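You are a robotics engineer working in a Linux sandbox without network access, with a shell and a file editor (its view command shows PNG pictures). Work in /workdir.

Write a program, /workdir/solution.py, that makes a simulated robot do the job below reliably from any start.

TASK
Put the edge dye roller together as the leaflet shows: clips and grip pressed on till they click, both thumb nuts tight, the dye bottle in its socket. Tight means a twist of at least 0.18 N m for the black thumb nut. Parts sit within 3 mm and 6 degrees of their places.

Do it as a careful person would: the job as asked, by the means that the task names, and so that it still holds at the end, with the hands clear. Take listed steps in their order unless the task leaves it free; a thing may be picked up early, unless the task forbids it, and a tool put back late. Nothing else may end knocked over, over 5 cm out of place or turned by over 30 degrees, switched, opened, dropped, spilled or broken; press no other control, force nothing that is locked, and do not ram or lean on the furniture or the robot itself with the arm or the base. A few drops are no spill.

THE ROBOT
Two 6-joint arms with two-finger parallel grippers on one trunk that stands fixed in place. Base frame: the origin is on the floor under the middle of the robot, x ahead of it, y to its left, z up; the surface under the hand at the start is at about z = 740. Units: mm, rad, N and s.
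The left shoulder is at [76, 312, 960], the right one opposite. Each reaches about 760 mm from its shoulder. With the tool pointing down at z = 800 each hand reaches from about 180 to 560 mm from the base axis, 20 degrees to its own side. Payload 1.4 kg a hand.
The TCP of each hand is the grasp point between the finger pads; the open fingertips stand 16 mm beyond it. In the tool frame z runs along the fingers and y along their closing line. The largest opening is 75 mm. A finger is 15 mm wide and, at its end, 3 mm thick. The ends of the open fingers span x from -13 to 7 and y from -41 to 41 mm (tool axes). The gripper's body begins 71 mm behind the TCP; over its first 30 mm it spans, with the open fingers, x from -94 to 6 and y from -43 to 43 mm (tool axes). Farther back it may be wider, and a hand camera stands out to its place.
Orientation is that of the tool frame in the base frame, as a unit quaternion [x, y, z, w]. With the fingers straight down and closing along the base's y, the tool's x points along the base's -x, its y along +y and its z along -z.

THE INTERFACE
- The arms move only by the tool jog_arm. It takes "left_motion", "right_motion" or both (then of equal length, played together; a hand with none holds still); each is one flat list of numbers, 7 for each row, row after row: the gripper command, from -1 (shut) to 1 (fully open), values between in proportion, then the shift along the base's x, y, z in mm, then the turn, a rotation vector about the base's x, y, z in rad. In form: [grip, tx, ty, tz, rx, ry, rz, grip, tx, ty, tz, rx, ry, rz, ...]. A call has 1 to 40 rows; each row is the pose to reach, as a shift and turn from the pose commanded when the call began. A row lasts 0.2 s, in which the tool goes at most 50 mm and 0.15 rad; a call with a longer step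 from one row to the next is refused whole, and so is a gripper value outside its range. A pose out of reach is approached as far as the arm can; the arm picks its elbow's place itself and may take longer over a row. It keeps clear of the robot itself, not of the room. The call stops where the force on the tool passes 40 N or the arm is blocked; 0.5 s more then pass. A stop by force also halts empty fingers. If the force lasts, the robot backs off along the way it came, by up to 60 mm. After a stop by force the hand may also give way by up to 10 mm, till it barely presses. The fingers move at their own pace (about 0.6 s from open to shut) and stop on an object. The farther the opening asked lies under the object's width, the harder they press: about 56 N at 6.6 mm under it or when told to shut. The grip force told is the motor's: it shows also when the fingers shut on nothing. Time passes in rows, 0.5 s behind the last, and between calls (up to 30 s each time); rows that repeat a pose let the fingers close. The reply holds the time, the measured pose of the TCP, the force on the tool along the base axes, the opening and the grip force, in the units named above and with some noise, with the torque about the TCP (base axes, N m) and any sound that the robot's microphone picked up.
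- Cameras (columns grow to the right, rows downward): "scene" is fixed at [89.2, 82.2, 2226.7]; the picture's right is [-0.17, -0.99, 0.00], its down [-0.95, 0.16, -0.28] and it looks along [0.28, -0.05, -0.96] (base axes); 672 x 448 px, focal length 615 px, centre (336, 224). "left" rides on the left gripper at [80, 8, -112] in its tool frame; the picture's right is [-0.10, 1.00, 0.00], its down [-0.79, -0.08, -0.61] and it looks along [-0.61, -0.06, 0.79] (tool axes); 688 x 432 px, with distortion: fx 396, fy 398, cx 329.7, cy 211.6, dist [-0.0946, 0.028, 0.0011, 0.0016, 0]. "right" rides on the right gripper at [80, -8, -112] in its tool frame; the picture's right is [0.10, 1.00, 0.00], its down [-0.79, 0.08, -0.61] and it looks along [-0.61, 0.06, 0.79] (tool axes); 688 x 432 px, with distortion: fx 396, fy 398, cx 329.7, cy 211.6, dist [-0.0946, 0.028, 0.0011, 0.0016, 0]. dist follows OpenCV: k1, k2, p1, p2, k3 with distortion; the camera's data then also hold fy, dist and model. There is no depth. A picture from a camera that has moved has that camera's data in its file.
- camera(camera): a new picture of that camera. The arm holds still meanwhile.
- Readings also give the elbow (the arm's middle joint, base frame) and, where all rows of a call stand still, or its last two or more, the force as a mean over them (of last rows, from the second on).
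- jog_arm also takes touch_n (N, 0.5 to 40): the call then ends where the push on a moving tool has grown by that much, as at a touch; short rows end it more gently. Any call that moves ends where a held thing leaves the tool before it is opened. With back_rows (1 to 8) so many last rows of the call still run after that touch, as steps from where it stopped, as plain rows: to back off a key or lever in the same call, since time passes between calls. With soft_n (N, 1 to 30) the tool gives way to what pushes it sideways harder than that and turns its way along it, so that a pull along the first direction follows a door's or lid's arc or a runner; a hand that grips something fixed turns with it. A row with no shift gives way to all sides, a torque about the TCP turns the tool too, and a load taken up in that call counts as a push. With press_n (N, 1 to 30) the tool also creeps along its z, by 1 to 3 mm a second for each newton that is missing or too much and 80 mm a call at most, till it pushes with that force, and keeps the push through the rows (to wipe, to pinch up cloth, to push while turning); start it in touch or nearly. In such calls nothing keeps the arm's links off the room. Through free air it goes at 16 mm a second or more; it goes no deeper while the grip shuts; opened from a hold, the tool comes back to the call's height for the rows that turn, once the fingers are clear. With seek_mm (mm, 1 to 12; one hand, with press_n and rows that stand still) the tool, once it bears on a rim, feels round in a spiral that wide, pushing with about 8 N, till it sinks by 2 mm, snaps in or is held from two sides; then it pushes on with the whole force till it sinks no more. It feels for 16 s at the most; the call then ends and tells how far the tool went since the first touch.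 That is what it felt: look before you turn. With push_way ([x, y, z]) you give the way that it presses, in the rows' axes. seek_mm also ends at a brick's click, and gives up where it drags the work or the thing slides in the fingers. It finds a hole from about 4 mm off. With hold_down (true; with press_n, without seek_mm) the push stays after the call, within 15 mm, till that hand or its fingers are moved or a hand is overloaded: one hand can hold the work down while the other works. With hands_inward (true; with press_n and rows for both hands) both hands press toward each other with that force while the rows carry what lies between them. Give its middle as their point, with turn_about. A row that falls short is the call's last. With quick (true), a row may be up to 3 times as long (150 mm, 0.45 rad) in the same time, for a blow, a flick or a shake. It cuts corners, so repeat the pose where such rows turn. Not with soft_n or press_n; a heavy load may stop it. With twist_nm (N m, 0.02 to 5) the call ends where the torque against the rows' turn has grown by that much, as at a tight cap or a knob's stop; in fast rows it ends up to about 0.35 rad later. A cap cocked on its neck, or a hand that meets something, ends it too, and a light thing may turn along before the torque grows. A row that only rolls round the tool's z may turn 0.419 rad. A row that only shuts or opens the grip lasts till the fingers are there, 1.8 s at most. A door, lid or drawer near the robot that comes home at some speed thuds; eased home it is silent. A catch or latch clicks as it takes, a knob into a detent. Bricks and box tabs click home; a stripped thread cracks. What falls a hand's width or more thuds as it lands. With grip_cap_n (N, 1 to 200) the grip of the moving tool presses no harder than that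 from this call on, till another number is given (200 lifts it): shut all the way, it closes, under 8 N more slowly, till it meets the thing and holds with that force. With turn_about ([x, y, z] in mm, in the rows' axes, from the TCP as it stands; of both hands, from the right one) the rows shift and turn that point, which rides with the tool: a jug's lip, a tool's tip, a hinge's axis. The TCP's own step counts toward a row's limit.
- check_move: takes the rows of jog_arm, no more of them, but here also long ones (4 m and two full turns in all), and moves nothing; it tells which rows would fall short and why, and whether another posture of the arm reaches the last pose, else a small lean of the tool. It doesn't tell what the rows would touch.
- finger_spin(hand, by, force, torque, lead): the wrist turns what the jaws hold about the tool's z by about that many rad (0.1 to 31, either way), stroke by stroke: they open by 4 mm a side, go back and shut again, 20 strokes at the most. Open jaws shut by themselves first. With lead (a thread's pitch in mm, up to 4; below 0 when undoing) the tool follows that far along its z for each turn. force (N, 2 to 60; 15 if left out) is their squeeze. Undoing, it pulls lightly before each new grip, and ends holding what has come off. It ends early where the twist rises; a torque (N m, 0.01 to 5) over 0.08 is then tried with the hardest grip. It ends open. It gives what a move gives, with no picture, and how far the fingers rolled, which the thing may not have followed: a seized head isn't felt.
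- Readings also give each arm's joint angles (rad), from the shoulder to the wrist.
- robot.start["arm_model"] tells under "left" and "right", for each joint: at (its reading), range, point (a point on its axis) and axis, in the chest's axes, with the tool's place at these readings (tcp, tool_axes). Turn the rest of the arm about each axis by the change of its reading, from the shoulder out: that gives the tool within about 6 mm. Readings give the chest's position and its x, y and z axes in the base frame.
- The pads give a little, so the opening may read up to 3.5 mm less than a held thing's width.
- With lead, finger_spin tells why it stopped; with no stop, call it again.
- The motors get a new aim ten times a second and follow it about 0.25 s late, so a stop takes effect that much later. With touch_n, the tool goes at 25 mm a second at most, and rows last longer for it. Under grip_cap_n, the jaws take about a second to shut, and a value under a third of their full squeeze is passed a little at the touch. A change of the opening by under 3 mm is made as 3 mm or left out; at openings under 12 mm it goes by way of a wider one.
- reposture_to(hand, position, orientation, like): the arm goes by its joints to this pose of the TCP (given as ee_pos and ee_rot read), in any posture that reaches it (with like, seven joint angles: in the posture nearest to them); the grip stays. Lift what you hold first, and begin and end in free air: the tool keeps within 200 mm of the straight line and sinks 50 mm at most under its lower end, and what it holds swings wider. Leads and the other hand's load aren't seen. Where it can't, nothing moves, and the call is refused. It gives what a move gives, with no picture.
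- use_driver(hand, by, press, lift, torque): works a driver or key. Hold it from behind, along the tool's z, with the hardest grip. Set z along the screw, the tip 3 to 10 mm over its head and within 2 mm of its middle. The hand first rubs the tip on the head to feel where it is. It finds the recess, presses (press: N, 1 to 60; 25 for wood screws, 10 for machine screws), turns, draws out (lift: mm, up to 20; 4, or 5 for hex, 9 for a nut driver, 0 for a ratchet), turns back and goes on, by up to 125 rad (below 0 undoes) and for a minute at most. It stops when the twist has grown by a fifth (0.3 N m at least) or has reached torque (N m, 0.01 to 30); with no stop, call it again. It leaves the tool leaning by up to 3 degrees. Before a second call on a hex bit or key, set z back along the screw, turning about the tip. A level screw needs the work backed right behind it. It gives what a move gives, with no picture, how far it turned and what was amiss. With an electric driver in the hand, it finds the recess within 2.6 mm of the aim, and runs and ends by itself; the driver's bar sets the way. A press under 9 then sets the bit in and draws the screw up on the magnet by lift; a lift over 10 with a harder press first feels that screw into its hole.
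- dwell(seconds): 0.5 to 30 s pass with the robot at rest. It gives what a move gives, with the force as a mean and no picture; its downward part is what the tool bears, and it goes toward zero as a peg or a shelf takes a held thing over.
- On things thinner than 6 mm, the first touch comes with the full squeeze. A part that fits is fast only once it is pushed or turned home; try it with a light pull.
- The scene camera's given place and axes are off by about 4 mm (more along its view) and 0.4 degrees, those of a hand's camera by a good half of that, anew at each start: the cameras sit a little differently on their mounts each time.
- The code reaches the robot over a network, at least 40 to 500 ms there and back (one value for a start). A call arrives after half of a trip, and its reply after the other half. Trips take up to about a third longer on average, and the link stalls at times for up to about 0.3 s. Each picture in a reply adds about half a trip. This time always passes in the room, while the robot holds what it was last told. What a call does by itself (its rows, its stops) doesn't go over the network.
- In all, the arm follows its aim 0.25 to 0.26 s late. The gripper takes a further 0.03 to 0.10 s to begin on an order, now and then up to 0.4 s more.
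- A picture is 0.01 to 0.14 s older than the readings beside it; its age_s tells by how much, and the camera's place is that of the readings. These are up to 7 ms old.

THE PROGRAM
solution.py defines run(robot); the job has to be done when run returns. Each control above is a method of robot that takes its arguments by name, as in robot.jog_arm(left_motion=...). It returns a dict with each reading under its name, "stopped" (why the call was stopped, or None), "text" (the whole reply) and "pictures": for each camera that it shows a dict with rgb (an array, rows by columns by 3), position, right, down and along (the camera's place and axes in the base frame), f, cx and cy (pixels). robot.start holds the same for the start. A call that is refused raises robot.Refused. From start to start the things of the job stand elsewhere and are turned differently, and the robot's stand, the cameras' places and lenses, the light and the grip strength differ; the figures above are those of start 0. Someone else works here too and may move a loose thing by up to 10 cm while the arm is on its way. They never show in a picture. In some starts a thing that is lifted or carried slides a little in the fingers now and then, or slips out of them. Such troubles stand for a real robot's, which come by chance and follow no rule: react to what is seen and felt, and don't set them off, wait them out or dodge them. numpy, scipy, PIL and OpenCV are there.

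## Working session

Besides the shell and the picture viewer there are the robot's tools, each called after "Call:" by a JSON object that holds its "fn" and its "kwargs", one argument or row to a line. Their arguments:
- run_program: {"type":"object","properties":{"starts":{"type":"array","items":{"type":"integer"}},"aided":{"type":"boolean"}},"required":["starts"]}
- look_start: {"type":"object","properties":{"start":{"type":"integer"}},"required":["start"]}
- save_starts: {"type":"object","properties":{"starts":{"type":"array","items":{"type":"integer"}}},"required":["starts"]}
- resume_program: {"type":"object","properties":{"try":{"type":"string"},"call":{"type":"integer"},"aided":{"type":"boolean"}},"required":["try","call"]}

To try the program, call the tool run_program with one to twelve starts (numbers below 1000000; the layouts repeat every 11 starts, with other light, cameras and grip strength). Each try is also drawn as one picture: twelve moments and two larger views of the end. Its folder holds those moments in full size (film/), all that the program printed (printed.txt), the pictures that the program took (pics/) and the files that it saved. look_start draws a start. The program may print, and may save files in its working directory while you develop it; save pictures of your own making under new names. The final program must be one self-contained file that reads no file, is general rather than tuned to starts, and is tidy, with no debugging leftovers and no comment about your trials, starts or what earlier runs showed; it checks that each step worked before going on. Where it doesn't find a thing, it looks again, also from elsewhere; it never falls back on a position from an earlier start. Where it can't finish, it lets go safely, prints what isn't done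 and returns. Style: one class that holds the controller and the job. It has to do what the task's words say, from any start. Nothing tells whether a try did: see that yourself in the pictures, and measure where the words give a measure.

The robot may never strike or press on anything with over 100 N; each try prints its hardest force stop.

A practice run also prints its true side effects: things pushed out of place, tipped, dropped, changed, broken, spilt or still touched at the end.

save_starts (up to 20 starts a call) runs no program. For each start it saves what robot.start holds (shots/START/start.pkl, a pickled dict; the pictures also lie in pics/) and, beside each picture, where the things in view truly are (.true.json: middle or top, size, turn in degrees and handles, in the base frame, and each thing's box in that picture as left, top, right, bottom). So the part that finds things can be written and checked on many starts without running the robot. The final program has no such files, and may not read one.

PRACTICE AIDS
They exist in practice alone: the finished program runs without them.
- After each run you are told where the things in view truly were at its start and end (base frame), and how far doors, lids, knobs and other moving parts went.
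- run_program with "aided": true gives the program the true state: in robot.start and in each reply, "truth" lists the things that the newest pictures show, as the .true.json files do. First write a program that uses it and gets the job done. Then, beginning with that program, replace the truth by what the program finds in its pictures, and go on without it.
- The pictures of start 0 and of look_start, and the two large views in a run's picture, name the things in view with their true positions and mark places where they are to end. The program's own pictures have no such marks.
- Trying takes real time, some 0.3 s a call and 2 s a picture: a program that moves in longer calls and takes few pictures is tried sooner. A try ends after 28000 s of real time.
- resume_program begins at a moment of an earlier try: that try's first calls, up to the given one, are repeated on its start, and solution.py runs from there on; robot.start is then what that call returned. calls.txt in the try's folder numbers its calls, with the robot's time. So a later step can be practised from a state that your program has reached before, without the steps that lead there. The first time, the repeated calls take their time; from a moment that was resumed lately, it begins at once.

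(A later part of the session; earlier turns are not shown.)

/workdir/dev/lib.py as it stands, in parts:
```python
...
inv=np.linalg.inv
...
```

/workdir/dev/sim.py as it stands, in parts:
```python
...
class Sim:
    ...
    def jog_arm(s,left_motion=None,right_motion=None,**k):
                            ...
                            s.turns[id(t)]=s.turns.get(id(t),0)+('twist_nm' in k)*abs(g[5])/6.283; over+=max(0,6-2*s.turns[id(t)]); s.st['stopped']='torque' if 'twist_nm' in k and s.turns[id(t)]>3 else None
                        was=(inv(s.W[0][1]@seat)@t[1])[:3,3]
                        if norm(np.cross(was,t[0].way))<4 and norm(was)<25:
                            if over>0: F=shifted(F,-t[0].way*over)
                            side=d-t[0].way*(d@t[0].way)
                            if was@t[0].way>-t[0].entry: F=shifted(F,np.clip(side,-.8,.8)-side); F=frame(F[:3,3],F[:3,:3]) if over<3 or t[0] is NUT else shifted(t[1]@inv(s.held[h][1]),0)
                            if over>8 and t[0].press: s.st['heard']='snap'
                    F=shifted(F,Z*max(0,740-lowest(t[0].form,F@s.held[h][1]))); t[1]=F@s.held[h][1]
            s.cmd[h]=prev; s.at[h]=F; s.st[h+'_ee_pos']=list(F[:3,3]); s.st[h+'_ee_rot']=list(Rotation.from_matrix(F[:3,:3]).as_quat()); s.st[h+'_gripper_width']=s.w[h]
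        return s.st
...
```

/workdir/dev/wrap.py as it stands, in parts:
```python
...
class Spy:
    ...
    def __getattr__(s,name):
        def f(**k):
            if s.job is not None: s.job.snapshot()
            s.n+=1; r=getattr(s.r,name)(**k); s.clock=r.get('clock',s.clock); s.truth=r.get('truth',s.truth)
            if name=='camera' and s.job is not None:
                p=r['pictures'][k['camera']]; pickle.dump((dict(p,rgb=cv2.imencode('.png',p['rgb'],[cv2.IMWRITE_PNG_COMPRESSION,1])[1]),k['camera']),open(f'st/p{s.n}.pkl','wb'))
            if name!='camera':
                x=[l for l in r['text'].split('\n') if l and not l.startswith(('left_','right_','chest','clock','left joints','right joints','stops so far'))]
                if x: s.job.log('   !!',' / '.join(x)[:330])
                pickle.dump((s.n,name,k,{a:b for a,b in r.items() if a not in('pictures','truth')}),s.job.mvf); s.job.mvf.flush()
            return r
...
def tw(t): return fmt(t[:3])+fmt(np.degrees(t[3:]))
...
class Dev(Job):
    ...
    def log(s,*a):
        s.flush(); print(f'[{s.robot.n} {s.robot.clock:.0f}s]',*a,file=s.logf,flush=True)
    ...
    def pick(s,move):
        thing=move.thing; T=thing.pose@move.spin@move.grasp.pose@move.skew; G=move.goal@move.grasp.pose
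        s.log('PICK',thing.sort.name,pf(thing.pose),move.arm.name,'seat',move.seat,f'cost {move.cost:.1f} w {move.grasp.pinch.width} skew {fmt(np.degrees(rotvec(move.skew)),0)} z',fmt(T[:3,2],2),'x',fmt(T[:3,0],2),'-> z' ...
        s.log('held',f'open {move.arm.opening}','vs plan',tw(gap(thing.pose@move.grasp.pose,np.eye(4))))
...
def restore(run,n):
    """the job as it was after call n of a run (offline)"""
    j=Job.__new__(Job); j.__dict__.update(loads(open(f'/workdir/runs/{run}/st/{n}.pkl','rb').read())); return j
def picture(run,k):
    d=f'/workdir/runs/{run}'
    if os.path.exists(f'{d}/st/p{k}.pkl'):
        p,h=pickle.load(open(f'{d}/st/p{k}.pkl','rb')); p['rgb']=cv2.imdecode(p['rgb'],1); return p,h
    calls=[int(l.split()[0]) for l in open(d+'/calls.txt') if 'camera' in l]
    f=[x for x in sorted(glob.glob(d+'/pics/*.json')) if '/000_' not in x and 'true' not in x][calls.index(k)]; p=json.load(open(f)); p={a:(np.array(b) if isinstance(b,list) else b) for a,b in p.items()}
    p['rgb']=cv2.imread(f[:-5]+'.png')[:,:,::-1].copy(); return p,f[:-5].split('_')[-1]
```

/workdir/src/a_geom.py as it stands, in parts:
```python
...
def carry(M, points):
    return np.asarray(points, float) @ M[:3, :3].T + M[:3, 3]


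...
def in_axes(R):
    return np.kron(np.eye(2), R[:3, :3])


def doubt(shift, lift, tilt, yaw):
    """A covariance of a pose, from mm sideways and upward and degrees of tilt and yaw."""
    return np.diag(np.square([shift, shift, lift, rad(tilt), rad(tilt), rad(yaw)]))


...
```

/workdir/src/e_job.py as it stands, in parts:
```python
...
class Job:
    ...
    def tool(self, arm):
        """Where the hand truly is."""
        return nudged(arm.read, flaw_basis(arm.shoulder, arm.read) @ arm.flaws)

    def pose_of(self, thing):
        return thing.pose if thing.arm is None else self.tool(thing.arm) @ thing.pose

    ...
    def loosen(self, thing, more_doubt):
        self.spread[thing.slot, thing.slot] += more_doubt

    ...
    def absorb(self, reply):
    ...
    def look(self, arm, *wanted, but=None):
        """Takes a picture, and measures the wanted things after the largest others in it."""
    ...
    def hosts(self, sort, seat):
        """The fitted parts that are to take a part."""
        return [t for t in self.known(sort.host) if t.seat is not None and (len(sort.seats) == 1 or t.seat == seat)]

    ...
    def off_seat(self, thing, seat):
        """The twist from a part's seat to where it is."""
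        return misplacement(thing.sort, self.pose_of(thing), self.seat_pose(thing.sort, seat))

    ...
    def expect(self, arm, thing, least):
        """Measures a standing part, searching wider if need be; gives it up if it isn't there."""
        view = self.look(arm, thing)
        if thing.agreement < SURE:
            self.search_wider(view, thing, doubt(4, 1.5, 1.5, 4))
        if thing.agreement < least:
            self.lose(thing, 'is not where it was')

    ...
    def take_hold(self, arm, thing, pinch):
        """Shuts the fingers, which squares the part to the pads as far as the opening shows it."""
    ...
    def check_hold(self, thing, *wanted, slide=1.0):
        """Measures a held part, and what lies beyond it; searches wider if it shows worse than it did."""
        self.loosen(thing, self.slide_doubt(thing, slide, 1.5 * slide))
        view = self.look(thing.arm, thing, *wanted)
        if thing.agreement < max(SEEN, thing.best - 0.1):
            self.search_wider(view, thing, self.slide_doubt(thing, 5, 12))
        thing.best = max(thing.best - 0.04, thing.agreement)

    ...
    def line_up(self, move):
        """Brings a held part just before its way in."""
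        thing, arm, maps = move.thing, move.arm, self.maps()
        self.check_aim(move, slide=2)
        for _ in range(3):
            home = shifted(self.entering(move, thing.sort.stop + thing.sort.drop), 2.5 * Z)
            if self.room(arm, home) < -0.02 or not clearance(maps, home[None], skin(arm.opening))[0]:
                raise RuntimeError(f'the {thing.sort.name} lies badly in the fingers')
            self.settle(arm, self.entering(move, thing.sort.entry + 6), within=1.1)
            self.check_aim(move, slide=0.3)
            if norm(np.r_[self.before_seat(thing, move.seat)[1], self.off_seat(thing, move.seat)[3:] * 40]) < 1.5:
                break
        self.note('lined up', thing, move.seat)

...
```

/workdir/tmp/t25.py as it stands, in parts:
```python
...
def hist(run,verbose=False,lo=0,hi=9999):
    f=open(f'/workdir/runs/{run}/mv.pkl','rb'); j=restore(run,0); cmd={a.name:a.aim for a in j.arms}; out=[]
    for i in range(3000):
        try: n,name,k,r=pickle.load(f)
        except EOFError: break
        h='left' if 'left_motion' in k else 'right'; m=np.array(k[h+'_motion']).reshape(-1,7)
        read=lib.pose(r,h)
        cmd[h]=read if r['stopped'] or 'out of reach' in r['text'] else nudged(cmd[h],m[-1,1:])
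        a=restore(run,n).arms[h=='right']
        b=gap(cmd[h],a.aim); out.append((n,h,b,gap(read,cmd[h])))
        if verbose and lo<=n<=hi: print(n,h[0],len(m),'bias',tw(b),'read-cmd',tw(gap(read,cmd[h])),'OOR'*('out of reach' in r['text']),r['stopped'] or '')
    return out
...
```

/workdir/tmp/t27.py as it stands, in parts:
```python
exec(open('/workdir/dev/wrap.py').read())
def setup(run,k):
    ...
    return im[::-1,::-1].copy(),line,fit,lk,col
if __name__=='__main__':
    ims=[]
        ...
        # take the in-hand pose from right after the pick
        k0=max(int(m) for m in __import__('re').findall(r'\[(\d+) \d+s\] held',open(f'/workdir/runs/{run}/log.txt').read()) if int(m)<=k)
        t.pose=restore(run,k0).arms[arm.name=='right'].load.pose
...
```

View /workdir/tmp/a.png

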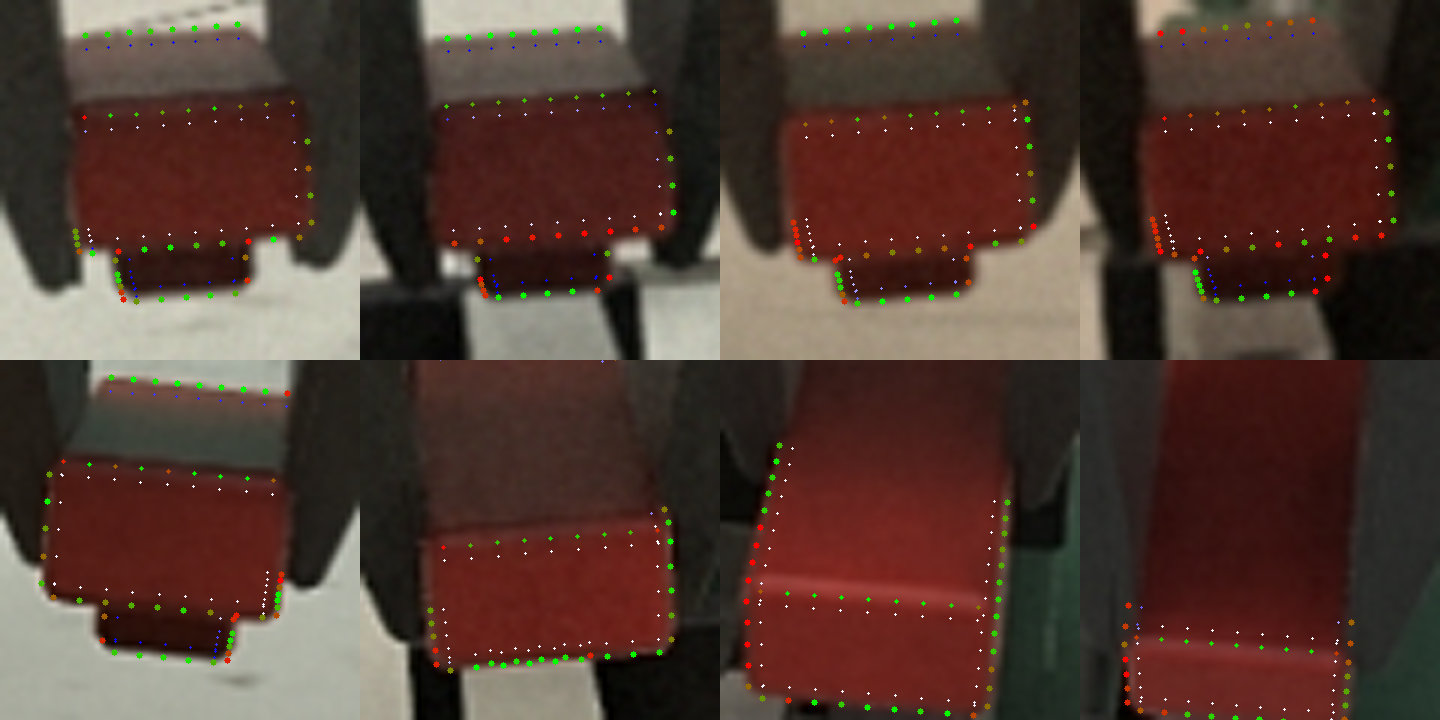

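```bash
cd /workdir && cp -r src old/src_018 && cat dev/env.py | head -30 && cat > dev/replay.py <<'E'
"""replay.py OUT GLOB [sorts]: re-estimate recorded pick..in episodes with the present perception"""
exec(open('/workdir/dev/wrap.py').read())
import re
def episodes(run):
    ep=None
    for l in open(f'/workdir/runs/{run}/log.txt'):
        m=re.match(r'\[(\d+) \d+s\] (.*)',l)
        if not m: continue
        n,x=int(m.group(1)),m.group(2)
        if x.startswith('PICK'):
            w=x.split(); ep=Record(run=run,n0=n,name=w[1],arm='right' if ' right ' in x else 'left',seat=re.search(r'seat (\w+)',x).group(1),rounds=0,pecks=0,snap=False,n1=None)
        elif ep is None: continue
        elif x.startswith('lined up'): ep.rounds+=1
        elif x.startswith('peck'): ep.pecks+=1
        elif x.startswith('in '): ep.n1=n
        elif 'snap' in x: ep.snap=True
        elif x.startswith('MISHAP'): ep=None
        elif x.startswith(('==','END')):
            if ep.n1 and ep.rounds==1: yield ep
            ep=None
def replies(run,cache={}):
    if run not in cache:
        cache.clear(); f=open(f'/workdir/runs/{run}/mv.pkl','rb'); d={}
        for i in range(4000):
            try: n,name,k,r=pickle.load(f)
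            except EOFError: break
            d[n]=(k,r)
        cache[run]=d
    return cache[run]
def replay(ep,verbose=False):
    j=restore(ep.run,ep.n0); j.note=lambda *a:None; arm=j.arms[ep.arm=='right']; D=replies(ep.run); seat=int(ep.seat)
    for a in j.arms: a.__dict__.setdefault('trim',np.zeros(6))
    end=restore(ep.run,ep.n1).arms[ep.arm=='right'].load; t=next(x for x in j.things if x.slot==end.slot); pics=0; heldpics=0; ag=[]
    cur=[0]
    class R:
        def camera(s,camera): return {'pictures':{camera:picture(ep.run,cur[0])[0]}}
    j.robot=R()
    for n in range(ep.n0+1,ep.n1+1):
        cur[0]=n
        if n in D:
            k,r=D[n]; m=k.get(ep.arm+'_motion')
            if m and m[0]==-1 and t.arm is None:
                pose=inv(j.tool(arm))@t.pose
                p=min((p for p in t.sort.pinches if abs((pose[:3,:3]@p.axis)[1])>.8 and abs(p.width-r[ep.arm+'_gripper_width'])<5),key=lambda p:norm(carry(pose,p.point)-(0,0,11)))
                j.open_to=lambda *a:j.absorb(r); j.take_hold(arm,t,p)
            else: j.absorb(r)
        else:
            a=inv(j.tool(arm))@j.pose_of(t)
            if t.arm is None:
                if pics==0: j.loosen(t,doubt(1.5,.3,.5,1.5))
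                if pics<2: j.expect(arm,t,0)
                else: j.look(arm,t)
                pics+=1
            else:
                if heldpics==0: j.check_hold(t)
                else: j.check_hold(t,j.base,*j.hosts(t.sort,seat),slide=2 if heldpics==1 else .3)
                heldpics+=1
            ag.append(t.agreement)
            if verbose: print('  ',n,t.arm is not None,f'{t.agreement:.2f}',tw(in_axes(j.tool(arm))@gap(inv(j.tool(arm))@j.pose_of(t),a)))
    return j.off_seat(t,seat),ag
if __name__=='__main__':
    out={}
    for d in sorted(glob.glob('/workdir/runs/'+sys.argv[2])):
        run=d.split('/')[-1]
        for ep in episodes(run):
            if len(sys.argv)>3 and ep.name not in sys.argv[3:]: continue
            try: off,ag=replay(ep)
            except Exception as e: print(run,ep.n0,ep.name,repr(e)); continue
            out[run,ep.n0]=(ep.name,off,ep.pecks,ag)
    pickle.dump(out,open(f'/workdir/tmp/{sys.argv[1]}.pkl','wb'))
E
cat > dev/cmp.py <<'E'
import pickle,sys,glob,numpy as np
np.set_printoptions(precision=2,suppress=True,linewidth=200)
def load(n):
    o={}
    for f in glob.glob(f'/workdir/tmp/{n}_?.pkl'): o.update(pickle.load(open(f,'rb')))
    return o
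A=[load(n) for n in sys.argv[1:]]
for s in 'trough cheek roller wiper clip grip plate fence nut bottle'.split():
    keys=[k for k in A[0] if A[0][k][0]==s and all(k in a for a in A)]
    if not keys: continue
    for n,a in zip(sys.argv[1:],A):
        o=np.array([a[k][1] for k in keys]); o[:,3:]=np.degrees(o[:,3:]); e=np.abs(o[:,:3]-np.median(o[:,:3],0))
        print(f'{s:7s}{n:6s}{len(keys):3d} mean',o[:,:3].mean(0),'sd',o.std(0),'max',e.max(0))
E
time (timeout 570 python3 dev/replay.py old_a '018_start12[1-6]' & timeout 570 python3 dev/replay.py old_b '018_start1[23][01789]'; wait); python3 dev/cmp.py old
```

```text
import sys,os; sys.path.insert(0,'/workdir/dev'); os.environ['OPENBLAS_NUM_THREADS']='1'
import lib,pickle,time,json,glob
for _f in sorted(glob.glob('/workdir/src/*.py')): exec(compile(open(_f).read(),_f,'exec'))
np.set_printoptions(precision=2,suppress=True,linewidth=200)
rng=np.random.default_rng(0)
def draw(p,cam,items,scene,sc=2,col=(255,0,255),im=None):
    if im is None: im=cv2.resize(p['rgb'],None,fx=sc,fy=sc,interpolation=cv2.INTER_CUBIC)
    for f,M in items:
        for q in outline(p,cam,f,M,scene).pixels: cv2.circle(im,tuple(((q+.5)*sc*16-8).round().astype(int)),11,col,-1,cv2.LINE_AA,4)
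    return im
def show(ims,out='/workdir/tmp/a.png',cols=2,flip=False):
    ims=[(i[::-1,::-1] if flip else i) for i in ims]
    H=max(i.shape[0] for i in ims);W=max(i.shape[1] for i in ims)
    ims=[np.pad(i,((0,H-i.shape[0]),(0,W-i.shape[1]),(0,0))) for i in ims]
    while len(ims)%cols: ims.append(ims[0]*0)
    cv2.imwrite(out,np.vstack([np.hstack(ims[i:i+cols]) for i in range(0,len(ims),cols)])[:,:,::-1])
NAMES={'dye trough':TROUGH,'small dye bottle':BOTTLE,'bearing cheek':CHEEK,'black wiper bar':WIPER,'brass roller':ROLLER,'steel work plate':PLATE,'blue guide fence':FENCE,'red bearing clip':CLIP,'black turning grip':GRIP,'black thumb nut':NUT,'roller parts board':PARTS_BOARD,'roller rest':ROLLER_REST}
018_start121 38 trough AttributeError("'NoneType' object has no attribute 'slot'")
018_start121 79 cheek AttributeError("'NoneType' object has no attribute 'slot'")
018_start121 105 cheek AttributeError("'NoneType' object has no attribute 'slot'")
018_start121 136 roller AttributeError("'NoneType' object has no attribute 'slot'")
018_start121 389 plate AttributeError("'NoneType' object has no attribute 'slot'")
018_start121 417 fence AttributeError("'NoneType' object has no attribute 'slot'")
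018_start121 449 nut AttributeError("'NoneType' object has no attribute 'slot'")
018_start121 523 nut AttributeError("'NoneType' object has no attribute 'slot'")
018_start121 624 bottle AttributeError("'NoneType' object has no attribute 'slot'")
018_start127 61 trough AttributeError("'NoneType' object has no attribute 'slot'")
018_start127 94 cheek AttributeError("'NoneType' object has no attribute 'slot'")
018_start127 121 cheek AttributeError("'NoneType' object has no attribute 'slot'")
018_start127 150 roller AttributeError("'NoneType' object has no attribute 'slot'")
018_start127 315 plate AttributeError("'NoneType' object has no attribute 'slot'")
018_start127 343 fence AttributeError("'NoneType' object has no attribute 'slot'")
018_start127 381 nut AttributeError("'NoneType' object has no attribute 'slot'")
018_start128 83 trough AttributeError("'NoneType' object has no attribute 'slot'")
018_start128 124 cheek AttributeError("'NoneType' object has no attribute 'slot'")
018_start128 154 cheek AttributeError("'NoneType' object has no attribute 'slot'")
018_start128 181 roller AttributeError("'NoneType' object has no attribute 'slot'")
018_start128 341 plate AttributeError("'NoneType' object has no attribute 'slot'")
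018_start128 368 fence AttributeError("'NoneType' object has no attribute 'slot'")
018_start128 396 nut AttributeError("'NoneType' object has no attribute 'slot'")
018_start128 503 nut AttributeError("'NoneType' object has no attribute 'slot'")
018_start128 615 bottle AttributeError("'NoneType' object has no attribute 'slot'")
018_start129 62 trough AttributeError("'NoneType' object has no attribute 'slot'")
018_start129 99 cheek AttributeError("'NoneType' object has no attribute 'slot'")
018_start130 37 trough AttributeError("'NoneType' object has no attribute 'slot'")
018_start130 73 cheek AttributeError("'NoneType' object has no attribute 'slot'")
018_start130 107 cheek AttributeError("'NoneType' object has no attribute 'slot'")
018_start130 137 roller AttributeError("'NoneType' object has no attribute 'slot'")
018_start130 542 plate AttributeError("'NoneType' object has no attribute 'slot'")
018_start130 568 fence AttributeError("'NoneType' object has no attribute 'slot'")
018_start130 595 nut AttributeError("'NoneType' object has no attribute 'slot'")
018_start130 699 nut AttributeError("'NoneType' object has no attribute 'slot'")
018_start130 803 bottle AttributeError("'NoneType' object has no attribute 'slot'")
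018_start131 37 trough AttributeError("'NoneType' object has no attribute 'slot'")
018_start131 75 cheek AttributeError("'NoneType' object has no attribute 'slot'")
018_start131 109 cheek AttributeError("'NoneType' object has no attribute 'slot'")
018_start131 136 roller AttributeError("'NoneType' object has no attribute 'slot'")
018_start131 308 plate AttributeError("'NoneType' object has no attribute 'slot'")
018_start131 375 fence AttributeError("'NoneType' object has no attribute 'slot'")
018_start131 410 nut AttributeError("'NoneType' object has no attribute 'slot'")
018_start131 479 nut AttributeError("'NoneType' object has no attribute 'slot'")
018_start131 558 bottle AttributeError("'NoneType' object has no attribute 'slot'")
018_start121 38 trough AttributeError("'NoneType' object has no attribute 'slot'")
018_start121 79 cheek AttributeError("'NoneType' object has no attribute 'slot'")
018_start121 105 cheek AttributeError("'NoneType' object has no attribute 'slot'")
018_start121 136 roller AttributeError("'NoneType' object has no attribute 'slot'")
018_start121 389 plate AttributeError("'NoneType' object has no attribute 'slot'")
018_start121 417 fence AttributeError("'NoneType' object has no attribute 'slot'")
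018_start121 449 nut AttributeError("'NoneType' object has no attribute 'slot'")
018_start121 523 nut AttributeError("'NoneType' object has no attribute 'slot'")
018_start121 624 bottle AttributeError("'NoneType' object has no attribute 'slot'")
018_start122 38 trough AttributeError("'NoneType' object has no attribute 'slot'")
018_start122 70 cheek AttributeError("'NoneType' object has no attribute 'slot'")
018_start122 126 cheek AttributeError("'NoneType' object has no attribute 'slot'")
018_start122 156 roller AttributeError("'NoneType' object has no attribute 'slot'")
018_start122 371 plate AttributeError("'NoneType' object has no attribute 'slot'")
018_start122 402 fence AttributeError("'NoneType' object has no attribute 'slot'")
018_start122 436 nut AttributeError("'NoneType' object has no attribute 'slot'")
018_start122 505 nut AttributeError("'NoneType' object has no attribute 'slot'")
018_start122 579 bottle AttributeError("'NoneType' object has no attribute 'slot'")
018_start123 62 trough AttributeError("'NoneType' object has no attribute 'slot'")
018_start123 95 cheek AttributeError("'NoneType' object has no attribute 'slot'")
018_start123 122 cheek AttributeError("'NoneType' object has no attribute 'slot'")
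018_start123 156 roller AttributeError("'NoneType' object has no attribute 'slot'")
018_start123 460 plate AttributeError("'NoneType' object has no attribute 'slot'")
018_start123 491 fence AttributeError("'NoneType' object has no attribute 'slot'")
018_start123 519 nut AttributeError("'NoneType' object has no attribute 'slot'")
018_start123 600 nut AttributeError("'NoneType' object has no attribute 'slot'")
018_start123 720 bottle AttributeError("'NoneType' object has no attribute 'slot'")
018_start124 38 trough AttributeError("'NoneType' object has no attribute 'slot'")
018_start124 75 cheek AttributeError("'NoneType' object has no attribute 'slot'")
018_start124 105 cheek AttributeError("'NoneType' object has no attribute 'slot'")
018_start124 133 roller AttributeError("'NoneType' object has no attribute 'slot'")
018_start124 338 plate AttributeError("'NoneType' object has no attribute 'slot'")
018_start124 366 fence AttributeError("'NoneType' object has no attribute 'slot'")
018_start124 394 nut AttributeError("'NoneType' object has no attribute 'slot'")
018_start124 461 nut AttributeError("'NoneType' object has no attribute 'slot'")
018_start124 562 bottle AttributeError("'NoneType' object has no attribute 'slot'")
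018_start125 66 trough AttributeError("'NoneType' object has no attribute 'slot'")
018_start125 95 cheek AttributeError("'NoneType' object has no attribute 'slot'")
018_start125 124 cheek AttributeError("'NoneType' object has no attribute 'slot'")
018_start125 152 roller AttributeError("'NoneType' object has no attribute 'slot'")
018_start125 375 plate AttributeError("'NoneType' object has no attribute 'slot'")
018_start125 401 fence AttributeError("'NoneType' object has no attribute 'slot'")
018_start125 428 nut AttributeError("'NoneType' object has no attribute 'slot'")
018_start125 499 nut AttributeError("'NoneType' object has no attribute 'slot'")
018_start125 611 bottle AttributeError("'NoneType' object has no attribute 'slot'")
018_start126 36 trough AttributeError("'NoneType' object has no attribute 'slot'")
018_start126 70 cheek AttributeError("'NoneType' object has no attribute 'slot'")
018_start126 102 cheek AttributeError("'NoneType' object has no attribute 'slot'")
018_start126 135 roller AttributeError("'NoneType' object has no attribute 'slot'")
018_start126 329 plate AttributeError("'NoneType' object has no attribute 'slot'")
018_start126 357 fence AttributeError("'NoneType' object has no attribute 'slot'")
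018_start126 388 nut AttributeError("'NoneType' object has no attribute 'slot'")
018_start126 467 nut AttributeError("'NoneType' object has no attribute 'slot'")
018_start126 580 bottle AttributeError("'NoneType' object has no attribute 'slot'")
wiper  old    10 mean [0.77 0.97 0.19] sd [0.64 1.31 0.51 0.13 0.15 0.12] max [1.17 2.8  0.87]
clip   old    19 mean [-1.21 -0.2   1.5 ] sd [2.01 0.83 1.26 0.14 0.1  0.13] max [4.55 1.91 3.51]
grip   old    10 mean [-0.29  2.46  0.33] sd [0.49 1.04 0.74 0.11 0.   0.04] max [0.93 2.43 1.66]
real	0m14.217s
user	0m25.646s
sys	0m1.185s
```

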